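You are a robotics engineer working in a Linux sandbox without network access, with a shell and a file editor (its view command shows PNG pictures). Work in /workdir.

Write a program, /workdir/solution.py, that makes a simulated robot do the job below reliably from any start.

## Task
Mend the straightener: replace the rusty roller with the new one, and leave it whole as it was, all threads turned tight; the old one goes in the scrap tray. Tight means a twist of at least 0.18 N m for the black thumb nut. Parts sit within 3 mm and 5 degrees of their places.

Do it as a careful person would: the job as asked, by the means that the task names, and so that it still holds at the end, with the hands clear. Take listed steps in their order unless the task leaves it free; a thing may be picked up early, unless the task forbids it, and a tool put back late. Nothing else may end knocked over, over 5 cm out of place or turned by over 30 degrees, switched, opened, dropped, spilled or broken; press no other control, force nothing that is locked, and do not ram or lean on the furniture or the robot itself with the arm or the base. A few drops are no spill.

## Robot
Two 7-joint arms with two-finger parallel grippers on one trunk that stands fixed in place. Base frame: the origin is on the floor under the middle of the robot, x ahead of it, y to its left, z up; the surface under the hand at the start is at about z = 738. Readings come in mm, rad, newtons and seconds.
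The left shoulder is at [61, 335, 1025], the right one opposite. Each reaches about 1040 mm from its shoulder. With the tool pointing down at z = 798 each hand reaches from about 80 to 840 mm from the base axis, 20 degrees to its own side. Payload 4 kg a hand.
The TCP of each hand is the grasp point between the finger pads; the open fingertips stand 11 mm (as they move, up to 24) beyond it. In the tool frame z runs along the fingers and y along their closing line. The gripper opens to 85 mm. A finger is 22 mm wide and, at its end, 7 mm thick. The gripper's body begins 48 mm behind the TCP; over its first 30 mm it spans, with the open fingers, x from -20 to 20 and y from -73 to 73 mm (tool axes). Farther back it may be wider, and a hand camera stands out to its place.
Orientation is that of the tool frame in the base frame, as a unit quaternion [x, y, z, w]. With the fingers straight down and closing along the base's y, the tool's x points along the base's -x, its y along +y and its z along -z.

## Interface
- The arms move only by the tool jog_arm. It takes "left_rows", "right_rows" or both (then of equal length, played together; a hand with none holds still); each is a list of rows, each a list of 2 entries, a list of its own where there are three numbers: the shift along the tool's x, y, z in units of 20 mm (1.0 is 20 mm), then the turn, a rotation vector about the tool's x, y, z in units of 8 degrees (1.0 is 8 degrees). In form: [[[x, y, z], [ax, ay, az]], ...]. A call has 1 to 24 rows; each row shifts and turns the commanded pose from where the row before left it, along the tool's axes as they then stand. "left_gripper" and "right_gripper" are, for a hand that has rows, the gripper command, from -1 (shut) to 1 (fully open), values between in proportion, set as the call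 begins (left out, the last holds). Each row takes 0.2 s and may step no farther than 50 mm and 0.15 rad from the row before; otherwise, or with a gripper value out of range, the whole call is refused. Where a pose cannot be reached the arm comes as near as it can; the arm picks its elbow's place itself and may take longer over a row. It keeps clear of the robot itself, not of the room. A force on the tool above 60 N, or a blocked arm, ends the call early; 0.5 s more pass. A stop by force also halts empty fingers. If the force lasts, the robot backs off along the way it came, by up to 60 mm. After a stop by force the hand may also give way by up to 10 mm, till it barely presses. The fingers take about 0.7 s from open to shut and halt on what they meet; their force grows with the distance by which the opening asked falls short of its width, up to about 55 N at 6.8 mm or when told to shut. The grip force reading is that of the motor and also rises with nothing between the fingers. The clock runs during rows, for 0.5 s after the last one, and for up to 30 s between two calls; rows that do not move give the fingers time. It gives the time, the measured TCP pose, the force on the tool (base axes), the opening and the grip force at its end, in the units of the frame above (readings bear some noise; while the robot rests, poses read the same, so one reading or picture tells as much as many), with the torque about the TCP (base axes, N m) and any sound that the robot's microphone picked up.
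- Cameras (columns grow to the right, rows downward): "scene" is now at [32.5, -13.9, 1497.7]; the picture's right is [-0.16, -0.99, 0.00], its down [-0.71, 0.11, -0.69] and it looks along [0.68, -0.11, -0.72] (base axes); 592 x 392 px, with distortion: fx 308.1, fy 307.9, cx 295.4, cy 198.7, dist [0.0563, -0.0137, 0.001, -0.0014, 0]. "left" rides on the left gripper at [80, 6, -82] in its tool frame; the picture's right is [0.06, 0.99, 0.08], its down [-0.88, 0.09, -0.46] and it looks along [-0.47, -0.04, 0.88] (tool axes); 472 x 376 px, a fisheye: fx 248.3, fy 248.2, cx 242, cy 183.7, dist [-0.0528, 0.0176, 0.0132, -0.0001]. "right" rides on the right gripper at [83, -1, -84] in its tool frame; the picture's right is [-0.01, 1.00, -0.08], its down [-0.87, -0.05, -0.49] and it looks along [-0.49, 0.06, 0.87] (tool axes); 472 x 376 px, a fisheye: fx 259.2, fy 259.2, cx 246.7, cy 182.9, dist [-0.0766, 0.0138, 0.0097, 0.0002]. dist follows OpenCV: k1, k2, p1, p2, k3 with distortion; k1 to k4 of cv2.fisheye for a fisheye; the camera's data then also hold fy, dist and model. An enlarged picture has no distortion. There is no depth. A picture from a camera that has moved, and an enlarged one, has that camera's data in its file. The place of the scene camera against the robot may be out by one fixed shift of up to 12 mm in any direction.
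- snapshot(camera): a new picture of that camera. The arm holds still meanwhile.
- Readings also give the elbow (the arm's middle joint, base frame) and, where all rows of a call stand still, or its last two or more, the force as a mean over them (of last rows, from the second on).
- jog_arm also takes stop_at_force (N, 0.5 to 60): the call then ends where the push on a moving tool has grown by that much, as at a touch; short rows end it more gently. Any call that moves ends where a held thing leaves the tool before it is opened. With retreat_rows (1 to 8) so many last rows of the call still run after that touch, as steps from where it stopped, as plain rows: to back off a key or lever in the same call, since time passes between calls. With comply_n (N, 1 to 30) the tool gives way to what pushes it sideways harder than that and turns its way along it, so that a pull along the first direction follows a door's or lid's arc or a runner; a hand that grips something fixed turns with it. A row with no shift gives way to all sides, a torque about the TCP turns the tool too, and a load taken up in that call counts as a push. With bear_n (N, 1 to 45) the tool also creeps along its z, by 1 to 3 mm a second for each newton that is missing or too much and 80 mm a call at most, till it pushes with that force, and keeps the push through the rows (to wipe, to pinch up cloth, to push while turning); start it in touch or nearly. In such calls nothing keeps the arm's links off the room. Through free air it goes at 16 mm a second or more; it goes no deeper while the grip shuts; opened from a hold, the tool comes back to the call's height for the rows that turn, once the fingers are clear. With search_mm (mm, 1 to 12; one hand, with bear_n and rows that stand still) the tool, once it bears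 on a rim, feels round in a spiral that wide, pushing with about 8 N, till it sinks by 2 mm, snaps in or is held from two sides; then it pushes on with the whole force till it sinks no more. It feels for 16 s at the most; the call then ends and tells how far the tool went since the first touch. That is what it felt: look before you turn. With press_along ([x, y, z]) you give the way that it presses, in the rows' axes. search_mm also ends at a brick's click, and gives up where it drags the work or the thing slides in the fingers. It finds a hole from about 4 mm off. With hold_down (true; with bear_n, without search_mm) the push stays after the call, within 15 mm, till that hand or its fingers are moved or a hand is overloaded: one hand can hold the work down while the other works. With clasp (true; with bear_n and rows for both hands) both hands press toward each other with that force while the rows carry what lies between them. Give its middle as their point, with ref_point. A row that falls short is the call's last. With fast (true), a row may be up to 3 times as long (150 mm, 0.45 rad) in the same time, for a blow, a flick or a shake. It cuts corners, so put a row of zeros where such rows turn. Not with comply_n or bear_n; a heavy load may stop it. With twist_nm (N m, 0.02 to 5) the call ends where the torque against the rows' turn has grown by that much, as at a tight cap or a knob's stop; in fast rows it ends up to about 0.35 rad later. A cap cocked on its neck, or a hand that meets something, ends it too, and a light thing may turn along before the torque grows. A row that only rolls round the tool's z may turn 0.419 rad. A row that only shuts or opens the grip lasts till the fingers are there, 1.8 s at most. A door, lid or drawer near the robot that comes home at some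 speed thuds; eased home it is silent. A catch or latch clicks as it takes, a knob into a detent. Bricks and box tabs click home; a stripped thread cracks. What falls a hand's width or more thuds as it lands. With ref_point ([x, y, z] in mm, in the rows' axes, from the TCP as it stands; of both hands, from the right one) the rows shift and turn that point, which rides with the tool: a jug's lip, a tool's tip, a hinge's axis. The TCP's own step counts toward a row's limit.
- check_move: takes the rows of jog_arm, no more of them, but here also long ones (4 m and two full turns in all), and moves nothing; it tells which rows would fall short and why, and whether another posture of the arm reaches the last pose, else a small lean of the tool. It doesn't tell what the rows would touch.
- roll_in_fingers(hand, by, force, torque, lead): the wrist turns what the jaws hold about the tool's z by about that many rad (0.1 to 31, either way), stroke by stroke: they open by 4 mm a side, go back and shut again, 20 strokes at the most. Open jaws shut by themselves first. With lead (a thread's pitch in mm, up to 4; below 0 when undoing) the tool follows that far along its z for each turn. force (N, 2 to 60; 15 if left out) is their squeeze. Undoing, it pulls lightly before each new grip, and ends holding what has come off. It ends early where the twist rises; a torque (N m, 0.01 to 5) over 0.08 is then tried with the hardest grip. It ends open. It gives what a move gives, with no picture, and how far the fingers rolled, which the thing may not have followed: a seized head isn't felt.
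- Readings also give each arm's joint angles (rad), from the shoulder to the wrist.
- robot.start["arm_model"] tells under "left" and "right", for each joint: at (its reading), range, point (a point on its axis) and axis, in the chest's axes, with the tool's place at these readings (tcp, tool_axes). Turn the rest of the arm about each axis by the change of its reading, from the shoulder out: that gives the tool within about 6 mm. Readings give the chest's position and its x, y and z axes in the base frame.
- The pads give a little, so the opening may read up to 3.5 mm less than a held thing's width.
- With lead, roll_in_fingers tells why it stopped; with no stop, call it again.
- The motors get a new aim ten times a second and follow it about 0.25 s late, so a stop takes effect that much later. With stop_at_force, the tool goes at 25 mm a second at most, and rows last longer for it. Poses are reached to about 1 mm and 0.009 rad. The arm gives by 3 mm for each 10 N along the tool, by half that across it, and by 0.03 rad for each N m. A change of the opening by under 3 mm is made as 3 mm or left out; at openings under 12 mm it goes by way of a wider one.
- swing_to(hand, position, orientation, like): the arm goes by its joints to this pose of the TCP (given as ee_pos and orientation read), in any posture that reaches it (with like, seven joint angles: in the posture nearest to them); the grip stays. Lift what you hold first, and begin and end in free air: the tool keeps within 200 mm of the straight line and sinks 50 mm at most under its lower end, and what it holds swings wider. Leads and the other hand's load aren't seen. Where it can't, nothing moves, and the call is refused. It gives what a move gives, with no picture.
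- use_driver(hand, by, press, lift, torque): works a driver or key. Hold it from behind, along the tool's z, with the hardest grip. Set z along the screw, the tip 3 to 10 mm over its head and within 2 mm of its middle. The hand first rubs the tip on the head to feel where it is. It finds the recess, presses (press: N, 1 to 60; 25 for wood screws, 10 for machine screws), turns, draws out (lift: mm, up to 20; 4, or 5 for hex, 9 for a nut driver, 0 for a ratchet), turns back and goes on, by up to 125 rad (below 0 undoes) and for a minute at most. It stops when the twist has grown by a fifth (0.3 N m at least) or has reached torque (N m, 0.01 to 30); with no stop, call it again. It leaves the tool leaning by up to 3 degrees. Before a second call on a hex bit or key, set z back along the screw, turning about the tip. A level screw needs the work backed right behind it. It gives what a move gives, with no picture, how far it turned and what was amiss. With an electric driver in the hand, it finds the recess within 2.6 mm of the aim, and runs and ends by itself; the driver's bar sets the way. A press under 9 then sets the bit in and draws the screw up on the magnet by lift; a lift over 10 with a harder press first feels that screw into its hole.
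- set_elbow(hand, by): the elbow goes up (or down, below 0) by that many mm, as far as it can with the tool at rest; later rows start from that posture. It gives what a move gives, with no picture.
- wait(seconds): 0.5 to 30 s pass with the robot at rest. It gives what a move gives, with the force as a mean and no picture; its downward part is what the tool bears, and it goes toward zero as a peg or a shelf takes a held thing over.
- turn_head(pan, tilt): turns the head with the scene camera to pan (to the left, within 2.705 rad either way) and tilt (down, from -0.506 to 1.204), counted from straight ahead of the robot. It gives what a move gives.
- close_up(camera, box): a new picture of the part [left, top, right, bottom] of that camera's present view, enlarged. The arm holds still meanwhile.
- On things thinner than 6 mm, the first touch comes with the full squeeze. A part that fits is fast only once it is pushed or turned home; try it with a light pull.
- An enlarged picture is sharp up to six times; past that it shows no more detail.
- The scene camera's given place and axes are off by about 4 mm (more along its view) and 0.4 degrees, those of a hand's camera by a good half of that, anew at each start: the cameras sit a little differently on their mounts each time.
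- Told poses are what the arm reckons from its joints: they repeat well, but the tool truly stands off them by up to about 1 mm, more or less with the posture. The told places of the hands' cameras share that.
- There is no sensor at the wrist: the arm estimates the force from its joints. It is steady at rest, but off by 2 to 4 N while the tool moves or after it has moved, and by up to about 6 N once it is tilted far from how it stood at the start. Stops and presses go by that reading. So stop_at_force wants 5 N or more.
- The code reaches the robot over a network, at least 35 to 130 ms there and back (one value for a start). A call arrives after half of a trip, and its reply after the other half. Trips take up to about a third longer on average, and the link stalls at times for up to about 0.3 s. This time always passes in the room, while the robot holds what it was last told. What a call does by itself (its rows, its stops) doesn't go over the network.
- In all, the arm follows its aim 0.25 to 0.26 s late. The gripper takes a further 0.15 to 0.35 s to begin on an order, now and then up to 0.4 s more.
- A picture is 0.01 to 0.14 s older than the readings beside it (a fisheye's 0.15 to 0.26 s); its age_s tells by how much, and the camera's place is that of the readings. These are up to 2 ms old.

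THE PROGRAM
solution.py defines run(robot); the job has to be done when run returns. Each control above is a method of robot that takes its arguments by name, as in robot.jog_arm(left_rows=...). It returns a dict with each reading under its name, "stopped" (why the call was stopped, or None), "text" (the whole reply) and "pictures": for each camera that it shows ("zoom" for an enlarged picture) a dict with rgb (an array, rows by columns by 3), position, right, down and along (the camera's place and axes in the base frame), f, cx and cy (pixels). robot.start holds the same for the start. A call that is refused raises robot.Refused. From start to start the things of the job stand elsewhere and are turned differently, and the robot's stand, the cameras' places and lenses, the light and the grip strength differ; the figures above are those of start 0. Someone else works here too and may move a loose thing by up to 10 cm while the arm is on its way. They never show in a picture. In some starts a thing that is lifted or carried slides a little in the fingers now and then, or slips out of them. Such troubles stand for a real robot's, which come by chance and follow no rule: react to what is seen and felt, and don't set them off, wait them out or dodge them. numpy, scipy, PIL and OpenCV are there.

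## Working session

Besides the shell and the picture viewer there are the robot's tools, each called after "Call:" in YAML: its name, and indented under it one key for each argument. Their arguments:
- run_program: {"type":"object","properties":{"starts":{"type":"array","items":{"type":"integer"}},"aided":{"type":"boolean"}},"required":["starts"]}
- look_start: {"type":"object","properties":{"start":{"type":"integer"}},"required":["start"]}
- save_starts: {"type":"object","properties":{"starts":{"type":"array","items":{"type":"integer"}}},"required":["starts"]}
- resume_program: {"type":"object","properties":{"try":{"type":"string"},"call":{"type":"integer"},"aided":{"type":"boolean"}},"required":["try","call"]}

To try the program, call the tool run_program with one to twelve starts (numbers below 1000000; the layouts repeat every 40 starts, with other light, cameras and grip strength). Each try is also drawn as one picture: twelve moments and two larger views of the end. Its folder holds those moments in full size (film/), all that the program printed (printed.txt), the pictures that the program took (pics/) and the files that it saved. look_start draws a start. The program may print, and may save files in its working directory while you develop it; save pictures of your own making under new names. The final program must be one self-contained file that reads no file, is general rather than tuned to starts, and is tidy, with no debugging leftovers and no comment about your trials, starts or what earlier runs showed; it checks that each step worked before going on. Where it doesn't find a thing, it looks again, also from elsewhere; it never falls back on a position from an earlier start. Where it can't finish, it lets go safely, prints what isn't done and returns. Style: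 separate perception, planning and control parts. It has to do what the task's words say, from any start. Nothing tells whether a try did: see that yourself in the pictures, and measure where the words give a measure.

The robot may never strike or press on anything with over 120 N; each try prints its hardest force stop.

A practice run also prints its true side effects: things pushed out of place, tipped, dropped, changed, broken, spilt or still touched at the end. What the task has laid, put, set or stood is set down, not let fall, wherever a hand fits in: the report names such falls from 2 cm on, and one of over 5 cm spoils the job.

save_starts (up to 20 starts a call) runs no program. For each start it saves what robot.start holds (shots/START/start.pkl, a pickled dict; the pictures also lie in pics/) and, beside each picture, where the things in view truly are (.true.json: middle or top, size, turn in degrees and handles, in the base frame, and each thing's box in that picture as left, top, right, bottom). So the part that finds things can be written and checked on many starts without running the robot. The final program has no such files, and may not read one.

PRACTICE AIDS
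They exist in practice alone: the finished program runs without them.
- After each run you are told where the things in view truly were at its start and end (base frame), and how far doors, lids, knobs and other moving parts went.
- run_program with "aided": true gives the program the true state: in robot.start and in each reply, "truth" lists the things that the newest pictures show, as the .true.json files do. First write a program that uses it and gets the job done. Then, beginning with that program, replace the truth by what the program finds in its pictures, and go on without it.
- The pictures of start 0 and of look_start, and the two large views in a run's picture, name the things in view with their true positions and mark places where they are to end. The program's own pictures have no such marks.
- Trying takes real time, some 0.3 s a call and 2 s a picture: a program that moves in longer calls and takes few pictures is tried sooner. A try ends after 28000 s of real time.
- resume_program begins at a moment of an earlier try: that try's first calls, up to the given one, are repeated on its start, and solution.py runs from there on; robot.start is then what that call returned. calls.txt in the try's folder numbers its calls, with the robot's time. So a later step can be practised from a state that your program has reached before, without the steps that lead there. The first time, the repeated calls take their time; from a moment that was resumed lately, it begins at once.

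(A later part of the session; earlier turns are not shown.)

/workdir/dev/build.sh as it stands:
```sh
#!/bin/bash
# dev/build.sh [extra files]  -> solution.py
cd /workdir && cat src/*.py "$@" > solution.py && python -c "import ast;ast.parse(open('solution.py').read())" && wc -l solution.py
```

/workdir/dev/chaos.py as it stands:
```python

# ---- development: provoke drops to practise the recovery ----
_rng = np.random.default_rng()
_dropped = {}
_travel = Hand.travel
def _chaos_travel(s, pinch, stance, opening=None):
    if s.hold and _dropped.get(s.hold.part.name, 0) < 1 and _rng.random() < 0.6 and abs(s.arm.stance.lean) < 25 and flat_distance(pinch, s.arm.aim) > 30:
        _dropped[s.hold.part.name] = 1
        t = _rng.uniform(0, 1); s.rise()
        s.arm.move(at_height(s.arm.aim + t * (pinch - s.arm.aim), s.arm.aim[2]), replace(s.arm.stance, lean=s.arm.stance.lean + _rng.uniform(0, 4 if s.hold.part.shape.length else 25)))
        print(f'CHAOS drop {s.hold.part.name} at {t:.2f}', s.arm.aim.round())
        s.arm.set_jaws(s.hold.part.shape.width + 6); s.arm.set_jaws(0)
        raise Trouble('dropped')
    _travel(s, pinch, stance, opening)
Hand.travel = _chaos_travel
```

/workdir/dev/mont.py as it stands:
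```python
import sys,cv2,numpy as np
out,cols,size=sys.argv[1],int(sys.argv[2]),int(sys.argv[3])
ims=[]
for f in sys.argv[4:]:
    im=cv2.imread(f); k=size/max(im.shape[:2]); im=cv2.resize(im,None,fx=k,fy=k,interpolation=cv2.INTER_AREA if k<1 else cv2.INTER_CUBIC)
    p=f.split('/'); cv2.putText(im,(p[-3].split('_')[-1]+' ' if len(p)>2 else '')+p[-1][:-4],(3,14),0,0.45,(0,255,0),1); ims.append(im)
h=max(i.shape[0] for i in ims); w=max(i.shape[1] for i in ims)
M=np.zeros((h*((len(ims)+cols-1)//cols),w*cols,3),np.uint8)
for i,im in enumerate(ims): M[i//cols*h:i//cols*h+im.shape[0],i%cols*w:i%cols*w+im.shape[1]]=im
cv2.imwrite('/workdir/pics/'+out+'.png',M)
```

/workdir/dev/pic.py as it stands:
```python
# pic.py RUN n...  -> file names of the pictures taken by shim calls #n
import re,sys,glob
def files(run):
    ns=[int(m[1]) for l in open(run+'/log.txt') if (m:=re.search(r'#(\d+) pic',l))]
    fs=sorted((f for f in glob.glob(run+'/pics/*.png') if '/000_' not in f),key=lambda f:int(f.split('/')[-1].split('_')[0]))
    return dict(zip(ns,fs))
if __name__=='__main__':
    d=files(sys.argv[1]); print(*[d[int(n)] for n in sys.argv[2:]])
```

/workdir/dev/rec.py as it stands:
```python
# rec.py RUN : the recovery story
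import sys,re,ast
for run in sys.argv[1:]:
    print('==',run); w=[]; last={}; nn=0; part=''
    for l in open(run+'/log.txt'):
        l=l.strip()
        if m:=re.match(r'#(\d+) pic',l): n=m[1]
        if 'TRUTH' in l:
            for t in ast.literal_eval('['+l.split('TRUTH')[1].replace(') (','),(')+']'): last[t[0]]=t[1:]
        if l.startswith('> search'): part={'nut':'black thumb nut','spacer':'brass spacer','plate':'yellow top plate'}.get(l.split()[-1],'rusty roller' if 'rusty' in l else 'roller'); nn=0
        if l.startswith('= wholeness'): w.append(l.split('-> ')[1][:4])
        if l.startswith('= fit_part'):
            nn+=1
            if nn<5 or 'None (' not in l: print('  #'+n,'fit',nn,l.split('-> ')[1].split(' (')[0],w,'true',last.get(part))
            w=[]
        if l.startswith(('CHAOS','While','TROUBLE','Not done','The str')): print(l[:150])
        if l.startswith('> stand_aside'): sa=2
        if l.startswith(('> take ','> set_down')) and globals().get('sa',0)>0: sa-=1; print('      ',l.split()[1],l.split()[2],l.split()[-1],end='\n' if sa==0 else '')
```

Call:
run_program:
  starts: [23,29,30,31,32,33,34,35,36,37,38,39]
  aided: true

```text
start 23: the program ran to its end; ended at 1193 s after 603 calls; force stops 0; side effects: none; picture: runs/022_start23/film.png
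truly, at the start (base frame, mm): roller middle [618.0, -96.0, 740.0], turned 40.0 degrees; roller middle [700.0, -118.0, 774.0], turned -101.0 degrees; brass spacer middle [700.0, -118.0, 787.0], turned -101.0 degrees; roller middle [689.0, -176.0, 774.0], turned -101.0 degrees; brass spacer middle [689.0, -176.0, 787.0], turned -101.0 degrees; yellow top plate middle [710.0, -150.0, 800.0], turned -101.0 degrees; black thumb nut middle [727.0, -60.0, 817.0], turned 134.0 degrees; black thumb nut middle [692.0, -239.0, 815.0], turned -101.0 degrees; scrap top [853.0, 89.0, 736.0], turned -123.0 degrees; scrap tray middle [853.0, 89.0, 747.0], turned -123.0 degrees
truly, at the end (base frame, mm): roller middle [736.0, -95.0, 774.0], turned 84.0 degrees; roller middle [713.0, -211.0, 774.0], turned -101.0 degrees; roller middle [700.0, -118.0, 774.0], turned -101.0 degrees; brass spacer middle [700.0, -118.0, 787.0], turned -101.0 degrees; roller middle [689.0, -176.0, 774.0], turned -101.0 degrees; brass spacer middle [689.0, -176.0, 787.0], turned -101.0 degrees; yellow top plate middle [710.0, -150.0, 800.0], turned -101.0 degrees; black thumb nut middle [727.0, -60.0, 815.0], turned -60.0 degrees; black thumb nut middle [692.0, -239.0, 815.0], turned -66.0 degrees; rusty roller middle [854.0, 87.0, 744.0], turned -85.0 degrees; scrap top [853.0, 89.0, 736.0], turned -123.0 degrees
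While trying to put the new roller on: the new roller slid in the fingers
The first thumb nut is down and tight with 0.42 N m.
The second thumb nut is down and tight with 0.42 N m.
The straightener is mended.

start 29: the program ran to its end; ended at 923 s after 483 calls; force stops 0; side effects: none; picture: runs/022_start29/film.png
truly, at the start (base frame, mm): roller middle [682.0, -117.0, 780.0], turned -77.0 degrees; roller middle [694.0, -170.0, 780.0], turned -77.0 degrees; yellow top plate middle [701.0, -140.0, 804.0], turned -77.0 degrees; black thumb nut middle [682.0, -60.0, 820.0], turned -137.0 degrees; black thumb nut middle [721.0, -220.0, 818.0], turned 129.0 degrees; scrap top [583.0, 99.0, 747.0], turned -91.0 degrees; scrap tray middle [583.0, 99.0, 757.0], turned -91.0 degrees
truly, at the end (base frame, mm): roller middle [682.0, -117.0, 780.0], turned -77.0 degrees; roller middle [694.0, -170.0, 780.0], turned -77.0 degrees; yellow top plate middle [702.0, -140.0, 804.0], turned -77.0 degrees; black thumb nut middle [682.0, -60.0, 818.0], turned -99.0 degrees; black thumb nut middle [721.0, -220.0, 818.0], turned 88.0 degrees; rusty roller middle [583.0, 99.0, 754.0], turned -126.0 degrees; scrap top [583.0, 99.0, 747.0], turned -91.0 degrees
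While trying to screw the first thumb nut tight: the first thumb nut is not in the fingers
The first thumb nut is down and tight with 0.38 N m.
The second thumb nut is down and tight with 0.39 N m.
The straightener is mended.

start 30: the program ran to its end; ended at 766 s after 415 calls; force stops 0; side effects: none; picture: runs/022_start30/film.png
truly, at the start (base frame, mm): roller middle [604.0, -335.0, 752.0], turned 86.0 degrees; roller middle [589.0, -58.0, 785.0], turned -91.0 degrees; roller middle [588.0, -115.0, 785.0], turned -91.0 degrees; yellow top plate middle [603.0, -87.0, 810.0], turned -91.0 degrees; black thumb nut middle [605.0, 2.0, 825.0], turned 22.0 degrees; black thumb nut middle [601.0, -175.0, 826.0], turned -21.0 degrees; scrap top [703.0, 214.0, 748.0], turned -87.0 degrees; leaflet middle [787.0, -223.0, 879.0], turned -81.0 degrees
truly, at the end (base frame, mm): roller middle [617.0, -145.0, 785.0], turned -175.0 degrees; roller middle [589.0, -58.0, 785.0], turned -91.0 degrees; brass spacer middle [589.0, -58.0, 798.0], turned -91.0 degrees; roller middle [588.0, -115.0, 785.0], turned -91.0 degrees; brass spacer middle [588.0, -115.0, 798.0], turned -91.0 degrees; yellow top plate middle [604.0, -87.0, 810.0], turned -91.0 degrees; black thumb nut middle [605.0, 2.0, 825.0], turned -29.0 degrees; black thumb nut middle [601.0, -175.0, 825.0], turned 64.0 degrees; rusty roller middle [704.0, 215.0, 756.0], turned -104.0 degrees; scrap top [703.0, 214.0, 748.0], turned -87.0 degrees
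The first thumb nut is down and tight with 0.40 N m.
The second thumb nut is down and tight with 0.38 N m.
The straightener is mended.

start 31: the program ran to its end; ended at 855 s after 462 calls; force stops 0; side effects: none; picture: runs/022_start31/film.png
truly, at the start (base frame, mm): roller middle [590.0, -248.0, 756.0], turned -69.0 degrees; roller middle [617.0, -52.0, 788.0], turned -89.0 degrees; roller middle [618.0, -109.0, 788.0], turned -89.0 degrees; yellow top plate middle [632.0, -81.0, 813.0], turned -89.0 degrees; black thumb nut middle [631.0, 7.0, 828.0], turned -89.0 degrees; black thumb nut middle [634.0, -168.0, 829.0], turned 47.0 degrees; scrap top [549.0, 134.0, 752.0], turned -72.0 degrees; scrap tray middle [549.0, 134.0, 762.0], turned -72.0 degrees
truly, at the end (base frame, mm): roller middle [648.0, -137.0, 788.0], turned 26.0 degrees; roller middle [617.0, -52.0, 788.0], turned -89.0 degrees; brass spacer middle [617.0, -52.0, 801.0], turned -89.0 degrees; roller middle [618.0, -109.0, 788.0], turned -89.0 degrees; brass spacer middle [618.0, -109.0, 801.0], turned -89.0 degrees; yellow top plate middle [633.0, -80.0, 813.0], turned -89.0 degrees; black thumb nut middle [631.0, 7.0, 827.0], turned 73.0 degrees; black thumb nut middle [634.0, -168.0, 827.0], turned -103.0 degrees; rusty roller middle [551.0, 136.0, 759.0], turned -149.0 degrees; scrap top [549.0, 134.0, 752.0], turned -72.0 degrees
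The first thumb nut is down and tight with 0.50 N m.
The second thumb nut is down and tight with 0.50 N m.
The straightener is mended.

start 32: the program ran to its end; ended at 977 s after 557 calls; force stops 0; side effects: none; picture: runs/022_start32/film.png
truly, at the start (base frame, mm): roller middle [598.0, -26.0, 783.0], turned -95.0 degrees; roller middle [603.0, -274.0, 754.0], turned -74.0 degrees; yellow top plate middle [609.0, -53.0, 806.0], turned -95.0 degrees; black thumb nut middle [616.0, 27.0, 821.0], turned 75.0 degrees; black thumb nut middle [602.0, -133.0, 820.0], turned 69.0 degrees; rusty roller middle [593.0, -78.0, 783.0], turned -95.0 degrees; scrap top [723.0, 163.0, 751.0], turned -49.0 degrees; scrap tray middle [723.0, 163.0, 761.0], turned -49.0 degrees
truly, at the end (base frame, mm): roller middle [618.0, -106.0, 783.0], turned -95.0 degrees; roller middle [598.0, -26.0, 783.0], turned -95.0 degrees; brass spacer middle [598.0, -26.0, 795.0], turned -95.0 degrees; roller middle [593.0, -78.0, 783.0], turned -84.0 degrees; brass spacer middle [593.0, -78.0, 795.0], turned -95.0 degrees; yellow top plate middle [609.0, -53.0, 806.0], turned -95.0 degrees; black thumb nut middle [616.0, 27.0, 820.0], turned 48.0 degrees; black thumb nut middle [602.0, -133.0, 820.0], turned -7.0 degrees; rusty roller middle [723.0, 164.0, 758.0], turned -2.0 degrees; scrap top [723.0, 163.0, 751.0], turned -49.0 degrees
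While trying to put the top plate on: the fingers met something on the way down
While trying to screw the first thumb nut tight: stopped in row 12 (right hand): the held thing left the tool; the commanded pose is now the measured one
While trying to screw the first thumb nut tight: the first thumb nut does not sit right in the fingers
The first thumb nut is down and tight with 0.37 N m.
The second thumb nut is down and tight with 0.41 N m.
The straightener is mended.

start 33: the program ran to its end; ended at 890 s after 462 calls; force stops 0; side effects: none; picture: runs/022_start33/film.png
truly, at the start (base frame, mm): roller middle [597.0, -119.0, 741.0], turned -123.0 degrees; roller middle [675.0, -210.0, 775.0], turned -79.0 degrees; yellow top plate middle [685.0, -178.0, 801.0], turned -79.0 degrees; black thumb nut middle [668.0, -89.0, 817.0], turned -84.0 degrees; black thumb nut middle [701.0, -267.0, 816.0], turned -79.0 degrees; rusty roller middle [664.0, -152.0, 775.0], turned -79.0 degrees; scrap top [773.0, 113.0, 737.0], turned -97.0 degrees; scrap tray middle [773.0, 113.0, 748.0], turned -97.0 degrees
truly, at the end (base frame, mm): roller middle [664.0, -152.0, 775.0], turned -133.0 degrees; roller middle [675.0, -210.0, 775.0], turned -79.0 degrees; yellow top plate middle [685.0, -178.0, 801.0], turned -80.0 degrees; black thumb nut middle [668.0, -89.0, 816.0], turned 99.0 degrees; black thumb nut middle [701.0, -267.0, 816.0], turned -45.0 degrees; rusty roller middle [774.0, 111.0, 745.0], turned -30.0 degrees; scrap top [773.0, 113.0, 737.0], turned -97.0 degrees
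The first thumb nut is down and tight with 0.37 N m.
The second thumb nut is down and tight with 0.40 N m.
The straightener is mended.

start 34: the program ran to its end; ended at 1061 s after 580 calls; force stops 0; side effects: none; picture: runs/022_start34/film.png
truly, at the start (base frame, mm): roller middle [628.0, -165.0, 743.0], turned 7.0 degrees; roller middle [664.0, -5.0, 775.0], turned -86.0 degrees; brass spacer middle [664.0, -5.0, 788.0], turned -86.0 degrees; roller middle [668.0, -60.0, 775.0], turned -86.0 degrees; yellow top plate middle [680.0, -32.0, 800.0], turned -86.0 degrees; black thumb nut middle [675.0, 54.0, 815.0], turned -128.0 degrees; black thumb nut middle [686.0, -117.0, 815.0], turned -74.0 degrees; scrap top [580.0, 188.0, 740.0], turned -99.0 degrees; scrap tray middle [580.0, 188.0, 750.0], turned -99.0 degrees
truly, at the end (base frame, mm): roller middle [695.0, -31.0, 775.0], turned -4.0 degrees; roller middle [698.0, -86.0, 775.0], turned -86.0 degrees; roller middle [664.0, -5.0, 775.0], turned -86.0 degrees; brass spacer middle [664.0, -5.0, 788.0], turned -86.0 degrees; roller middle [668.0, -60.0, 775.0], turned -86.0 degrees; brass spacer middle [668.0, -60.0, 788.0], turned -86.0 degrees; yellow top plate middle [680.0, -31.0, 799.0], turned -86.0 degrees; black thumb nut middle [675.0, 54.0, 814.0], turned -73.0 degrees; black thumb nut middle [686.0, -117.0, 814.0], turned -65.0 degrees; rusty roller middle [581.0, 188.0, 747.0], turned -47.0 degrees; scrap top [580.0, 188.0, 740.0], turned -99.0 degrees
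While trying to take the top plate off: stopped in row 6 (right hand): the held thing left the tool; the commanded pose is now the measured one
While trying to put the top plate on: stopped in row 3 (right hand): the held thing left the tool; the commanded pose is now the measured one
While trying to put the top plate on: stopped in row 23 (right hand): the held thing left the tool; the commanded pose is now the measured one
While trying to screw the first thumb nut tight: the first thumb nut slid in the fingers
The first thumb nut is down and tight with 0.38 N m.
The second thumb nut is down and tight with 0.38 N m.
The straightener is mended.

start 35: the program ran to its end; ended at 922 s after 500 calls; force stops 0; side effects: none; picture: runs/022_start35/film.png
truly, at the start (base frame, mm): roller middle [603.0, -120.0, 777.0], turned -93.0 degrees; yellow top plate middle [619.0, -93.0, 801.0], turned -93.0 degrees; black thumb nut middle [623.0, -8.0, 816.0], turned -93.0 degrees; black thumb nut middle [614.0, -178.0, 817.0], turned -63.0 degrees; rusty roller middle [606.0, -65.0, 777.0], turned -93.0 degrees; scrap top [650.0, 75.0, 742.0], turned 175.0 degrees; scrap tray middle [650.0, 75.0, 753.0], turned 175.0 degrees
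truly, at the end (base frame, mm): roller middle [630.0, -149.0, 777.0], turned -93.0 degrees; roller middle [606.0, -64.0, 777.0], turned 4.0 degrees; brass spacer middle [606.0, -64.0, 790.0], turned -93.0 degrees; roller middle [603.0, -120.0, 777.0], turned -93.0 degrees; brass spacer middle [603.0, -120.0, 790.0], turned -93.0 degrees; yellow top plate middle [619.0, -93.0, 801.0], turned -93.0 degrees; black thumb nut middle [623.0, -8.0, 816.0], turned -18.0 degrees; black thumb nut middle [614.0, -178.0, 816.0], turned -73.0 degrees; rusty roller middle [651.0, 76.0, 749.0], turned -55.0 degrees; scrap top [650.0, 75.0, 742.0], turned 175.0 degrees
The first thumb nut is down and tight with 0.38 N m.
The second thumb nut is down and tight with 0.37 N m.
The straightener is mended.

start 36: the program ran to its end; ended at 1043 s after 525 calls; force stops 0; side effects: none; picture: runs/022_start36/film.png
truly, at the start (base frame, mm): roller middle [667.0, -227.0, 752.0], turned -170.0 degrees; roller middle [671.0, -21.0, 785.0], turned -81.0 degrees; roller middle [680.0, -77.0, 785.0], turned -81.0 degrees; yellow top plate middle [690.0, -47.0, 811.0], turned -81.0 degrees; black thumb nut middle [676.0, 40.0, 827.0], turned -156.0 degrees; black thumb nut middle [705.0, -134.0, 825.0], turned -81.0 degrees; scrap top [678.0, 192.0, 749.0], turned -129.0 degrees; scrap tray middle [678.0, 192.0, 759.0], turned -129.0 degrees
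truly, at the end (base frame, mm): roller middle [695.0, 13.0, 785.0], turned -97.0 degrees; roller middle [714.0, -101.0, 785.0], turned -81.0 degrees; roller middle [671.0, -21.0, 785.0], turned -81.0 degrees; roller middle [680.0, -77.0, 785.0], turned -81.0 degrees; yellow top plate middle [691.0, -46.0, 810.0], turned -81.0 degrees; black thumb nut middle [676.0, 40.0, 825.0], turned -30.0 degrees; black thumb nut middle [705.0, -134.0, 825.0], turned 61.0 degrees; rusty roller middle [679.0, 196.0, 756.0], turned -87.0 degrees; scrap top [678.0, 192.0, 749.0], turned -129.0 degrees
While trying to put the top plate on: the top plate slid in the fingers
The first thumb nut is down and tight with 0.39 N m.
The second thumb nut is down and tight with 0.40 N m.
The straightener is mended.

start 37: the program ran to its end; ended at 790 s after 431 calls; force stops 0; side effects: none; picture: runs/022_start37/film.png
truly, at the start (base frame, mm): roller middle [680.0, -24.0, 755.0], turned -74.0 degrees; brass spacer middle [602.0, -93.0, 801.0], turned -93.0 degrees; roller middle [599.0, -150.0, 788.0], turned -93.0 degrees; yellow top plate middle [615.0, -123.0, 813.0], turned -93.0 degrees; black thumb nut middle [620.0, -35.0, 829.0], turned 132.0 degrees; black thumb nut middle [610.0, -211.0, 830.0], turned -165.0 degrees; rusty roller middle [602.0, -93.0, 788.0], turned -93.0 degrees; scrap top [585.0, 91.0, 751.0], turned -61.0 degrees; scrap tray middle [585.0, 91.0, 762.0], turned -61.0 degrees
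truly, at the end (base frame, mm): roller middle [626.0, -181.0, 788.0], turned -93.0 degrees; roller middle [602.0, -93.0, 788.0], turned -73.0 degrees; brass spacer middle [602.0, -93.0, 801.0], turned -94.0 degrees; roller middle [599.0, -150.0, 788.0], turned -93.0 degrees; brass spacer middle [599.0, -150.0, 801.0], turned -93.0 degrees; yellow top plate middle [615.0, -122.0, 813.0], turned -94.0 degrees; black thumb nut middle [620.0, -35.0, 828.0], turned 17.0 degrees; black thumb nut middle [610.0, -211.0, 828.0], turned 65.0 degrees; rusty roller middle [585.0, 93.0, 759.0], turned -53.0 degrees; scrap top [585.0, 91.0, 751.0], turned -61.0 degrees
The first thumb nut is down and tight with 0.37 N m.
The second thumb nut is down and tight with 0.38 N m.
The straightener is mended.

start 38: the program ran to its end; ended at 860 s after 446 calls; force stops 0; side effects: none; picture: runs/022_start38/film.png
truly, at the start (base frame, mm): roller middle [555.0, -208.0, 744.0], turned -155.0 degrees; brass spacer middle [594.0, 11.0, 791.0], turned -88.0 degrees; roller middle [596.0, -47.0, 778.0], turned -88.0 degrees; brass spacer middle [596.0, -47.0, 791.0], turned -88.0 degrees; yellow top plate middle [610.0, -17.0, 804.0], turned -88.0 degrees; black thumb nut middle [607.0, 73.0, 819.0], turned -88.0 degrees; black thumb nut middle [613.0, -107.0, 820.0], turned 56.0 degrees; rusty roller middle [594.0, 11.0, 778.0], turned -88.0 degrees; scrap top [543.0, 212.0, 740.0], turned -71.0 degrees; scrap tray middle [543.0, 212.0, 751.0], turned -71.0 degrees; leaflet middle [848.0, -113.0, 877.0], turned -98.0 degrees
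truly, at the end (base frame, mm): roller middle [627.0, -75.0, 778.0], turned -88.0 degrees; roller middle [594.0, 11.0, 778.0], turned -166.0 degrees; brass spacer middle [594.0, 12.0, 791.0], turned -88.0 degrees; roller middle [596.0, -47.0, 778.0], turned -88.0 degrees; brass spacer middle [596.0, -47.0, 791.0], turned -88.0 degrees; yellow top plate middle [610.0, -17.0, 804.0], turned -88.0 degrees; black thumb nut middle [607.0, 73.0, 819.0], turned 80.0 degrees; black thumb nut middle [613.0, -107.0, 819.0], turned -99.0 degrees; rusty roller middle [544.0, 213.0, 748.0], turned -43.0 degrees; scrap top [543.0, 212.0, 740.0], turned -71.0 degrees; scrap tray middle [543.0, 212.0, 751.0], turned -71.0 degrees
The first thumb nut is down and tight with 0.41 N m.
The second thumb nut is down and tight with 0.43 N m.
The straightener is mended.

start 39: the program ran to its end; ended at 955 s after 487 calls; force stops 0; side effects: none; picture: runs/022_start39/film.png
truly, at the start (base frame, mm): roller middle [670.0, -145.0, 787.0], turned -95.0 degrees; roller middle [590.0, -373.0, 754.0], turned -98.0 degrees; brass spacer middle [665.0, -203.0, 801.0], turned -95.0 degrees; yellow top plate middle [682.0, -175.0, 813.0], turned -95.0 degrees; black thumb nut middle [691.0, -86.0, 829.0], turned -142.0 degrees; black thumb nut middle [674.0, -264.0, 828.0], turned 35.0 degrees; rusty roller middle [665.0, -203.0, 787.0], turned -95.0 degrees; scrap top [660.0, 94.0, 750.0], turned -128.0 degrees; scrap tray middle [660.0, 94.0, 760.0], turned -128.0 degrees
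truly, at the end (base frame, mm): roller middle [692.0, -235.0, 787.0], turned -95.0 degrees; roller middle [670.0, -145.0, 787.0], turned -95.0 degrees; roller middle [665.0, -202.0, 787.0], turned -96.0 degrees; brass spacer middle [665.0, -203.0, 801.0], turned -96.0 degrees; yellow top plate middle [683.0, -175.0, 813.0], turned -95.0 degrees; black thumb nut middle [691.0, -86.0, 828.0], turned -22.0 degrees; black thumb nut middle [674.0, -264.0, 828.0], turned 17.0 degrees; rusty roller middle [661.0, 95.0, 758.0], turned -160.0 degrees; scrap top [660.0, 94.0, 750.0], turned -128.0 degrees
The first thumb nut is down and tight with 0.38 N m.
The second thumb nut is down and tight with 0.42 N m.
The straightener is mended.
```

```bash
cd /workdir && rm -rf src_v2 && cp -r src src_v2 && tail -5 runs/022_start34/printed.txt; dev/py dev/rec.py runs/022_start34 runs/022_start32 | cut -c1-170
```

```text
While trying to put the top plate on: stopped in row 23 (right hand): the held thing left the tool; the commanded pose is now the measured one
While trying to screw the first thumb nut tight: the first thumb nut slid in the fingers
The first thumb nut is down and tight with 0.38 N m.
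The second thumb nut is down and tight with 0.38 N m.
The straightener is mended.
== runs/022_start34
  #30 fit 1 P([ 630.24 -164.82  735.43],None) [] true ((698.0, -86.0, 775.0), -86.0, 0)
While trying to take the top plate off: stopped in row 6 (right hand): the held thing left the tool; the commanded pose is now the measured one
While trying to put the top plate on: stopped in row 3 (right hand): the held thing left the tool; the commanded pose is now the measured one
  #307 fit 1 P([440.01 -99.58 735.43],90.04) [] true ((438.0, -100.0, 741.0), -90.0, 180)
While trying to put the top plate on: stopped in row 23 (right hand): the held thing left the tool; the commanded pose is now the measured one
  #334 fit 1 P([583.29 -81.32 735.43],101.64) [] true ((581.0, -82.0, 741.0), 102.0, 0)
While trying to screw the first thumb nut tight: the first thumb nut slid in the fingers
The straightener is mended.
== runs/022_start32
  #31 fit 1 P([ 603.09 -274.48  745.8 ],None) [] true ((618.0, -106.0, 783.0), -95.0, 0)
While trying to put the top plate on: the fingers met something on the way down
  #317 fit 1 P([457.58 -99.86 745.8 ],-95.03) [] true ((457.0, -101.0, 752.0), -95.0, 0)
While trying to screw the first thumb nut tight: stopped in row 12 (right hand): the held thing left the tool; the commanded pose is now the measured 
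  #366 fit 1 P([557.03  33.68 745.8 ],None) ['0.35', '0.45'] true ((558.0, 32.0, 755.0), 12.0, 0)
While trying to screw the first thumb nut tight: the first thumb nut does not sit right in the fingers
The straightener is mended.
```

View /workdir/runs/022_start34/film.png

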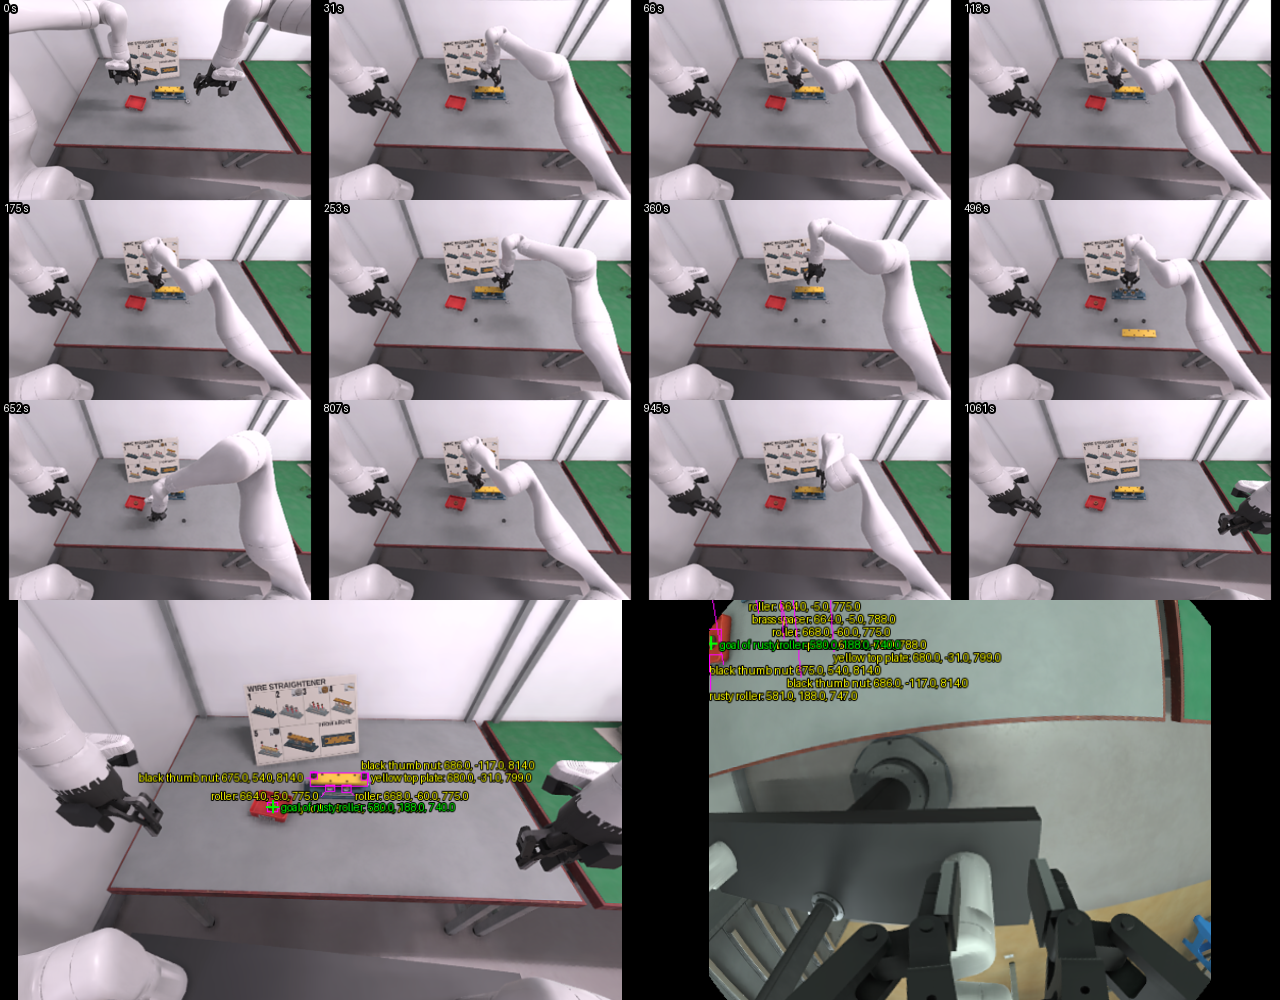

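```bash
cd /workdir && grep -n "pic \|^While" runs/022_start34/log.txt | awk -F'#' '{print $2}' | awk '$1>270 && $1<345' | cut -c1-150; sed -n '/attempt put the top plate on/,/^While/p' runs/022_start34/log.txt | cut -c1-170 | head -40
```

```text
272 pic right [224, 227, 302, 306] TRUTH ('brass spacer', (694.0, -29.0, 810.0), -87.0, 0)
281 pic right [218, 109, 296, 187] TRUTH ('brass spacer', (694.0, -31.0, 788.0), -87.0, 0)
284 pic right [138, 25, 371, 258] 
290 pic right [117, 81, 406, 370] 
298 pic right [145, 30, 366, 251] TRUTH ('yellow top plate', (438.0, -100.0, 741.0), -90.0, 180) ('black thumb nut', (474.0, -132.0, 745.0), -50.0, 0)
301 pic right [158, 50, 349, 241] 
304 pic right [235, 83, 364, 211] 
307 pic right [143, 86, 272, 215] 
310 pic right [138, 23, 372, 257] 
316 pic right [116, 82, 403, 369] 
325 pic right [146, 31, 365, 250] TRUTH ('yellow top plate', (581.0, -82.0, 741.0), 102.0, 0)
328 pic right [159, 56, 349, 246] 
331 pic right [237, 84, 365, 212] 
334 pic right [144, 86, 271, 214] 
337 pic right [141, 24, 372, 256] 
343 pic right [114, 80, 408, 374] TRUTH ('yellow top plate', (581.0, -81.0, 741.0), 102.0, 0)
> attempt put the top plate on 
 > put_on top plate
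  > make_ready top plate right [P([680.27 -32.31 793.82],-86.4)]
   > locate top plate right
    > inspect right plate P([ 390.52 -100.16  735.43],-86.4) 15
     #282 516s mv [ 361.6 -120.3  852.8] S(35,0) e [-0.5  0.8  0.1] [-0.1  0.2  0.2] F [ 2.3  0.6 -1.5] Tz -0.01 w 26.4  
     #284 pic right [138, 25, 371, 258] 
     = find_part view plate [390.52, -100.16, 735.43] 17 -> [P([390.72 -99.29 735.43],-86.3)] (0.1s)
    = inspect  -> P([390.72 -99.29 735.43],-86.3) (0.1s)
   > level_stances right top plate [P([390.72 -99.29 735.43],-86.3),P([680.27 -32.31 793.82],-86.4)] [0,3,6,9,12,16,20,25,30]
   = level_stances  -> [S(94,0),S(94,0)] (0.0s)
  = make_ready  -> [S(94,0),S(94,0)] (0.1s)
  > take right top plate P([390.72 -99.29 735.43],-86.3) S(94,0)
   #285 520s mv [390.7 -99.3 852.8] S(94,0) e [-0.2  0.1 -0.3] [ 0.2  0.1 -0. ] F [1.3 0.7 0. ] Tz 0.04 w 53.5  
   > reach_round right plate P([390.72 -99.29 735.43],-86.3) S(94,0)
    #286 521s mv [390.7 -99.3 773.4] S(94,0) e [ 0.   0.5 -0.1] [0.2 0.1 0.2] F [-0.1  1.  -0.7] Tz 0.07 w 53.5  [ 0.4  0.6 -0.3  2.   0.3  0.6  0.7]
    #287 523s mv [390.7 -99.3 743.4] S(94,0) e [-0.5  1.   0.1] [0.2 0.1 0.2] F [1.4 0.4 0.7] Tz 0.11 w 53.5  
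   #288 525s jaws 0 w 43.6 47.2 F [ 1.  -1.3  0.9] Tz 0.11 0.08 
   > lift right top plate P([390.12 -98.38 735.43],-86.3) True
    > seen_hold right
     #290 pic right [117, 81, 406, 370] 
     = find_part view plate [390.12, -98.38, 735.43] 7 -> [P([ 390.29 -100.11  735.43],-86.41)] (0.1s)
    = seen_hold  -> Hold([-1.75  0.1   8.27],0.11) (0.1s)
   !! ['stopped in row 3 (right hand): the held thing left the tool; the commanded pose is now the measured one']
    #291 528s mv [390.7 -99.3 852.8] S(93,0) e [-0.   0.9  0.6] [ 0.1 -0.   0. ] F [-0.4 -2.   0.3] Tz 0.02 w 33.3 3 (right hand): the held thing left the tool; the comma
While trying to put the top plate on: stopped in row 3 (right hand): the held thing left the tool; the commanded pose is now the measured one
```

```bash
cd /workdir && dev/py dev/mont.py f1 2 620 $(dev/py dev/pic.py runs/022_start34 284 310 290 316)
```

```text
(no output)
```

View /workdir/pics/f1.png

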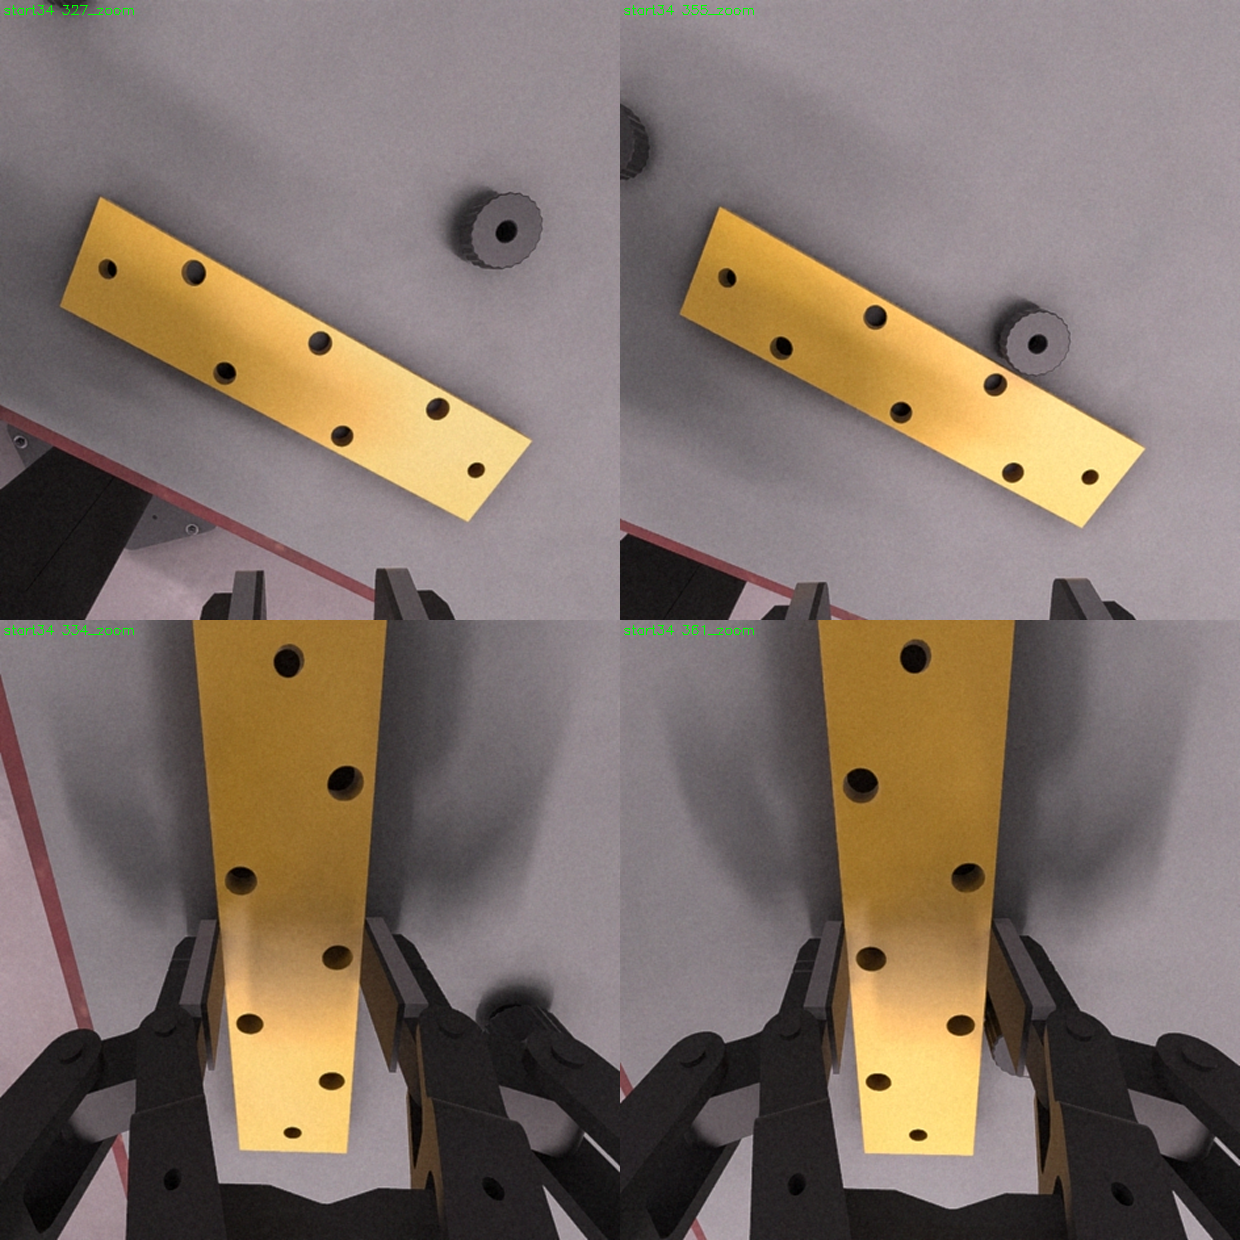

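```bash
cd /workdir && sed -i 's/else 25)))/else 12)))/' dev/chaos.py && dev/build.sh dev/shim.py dev/chaos.py
```

```text
1673 solution.py
```

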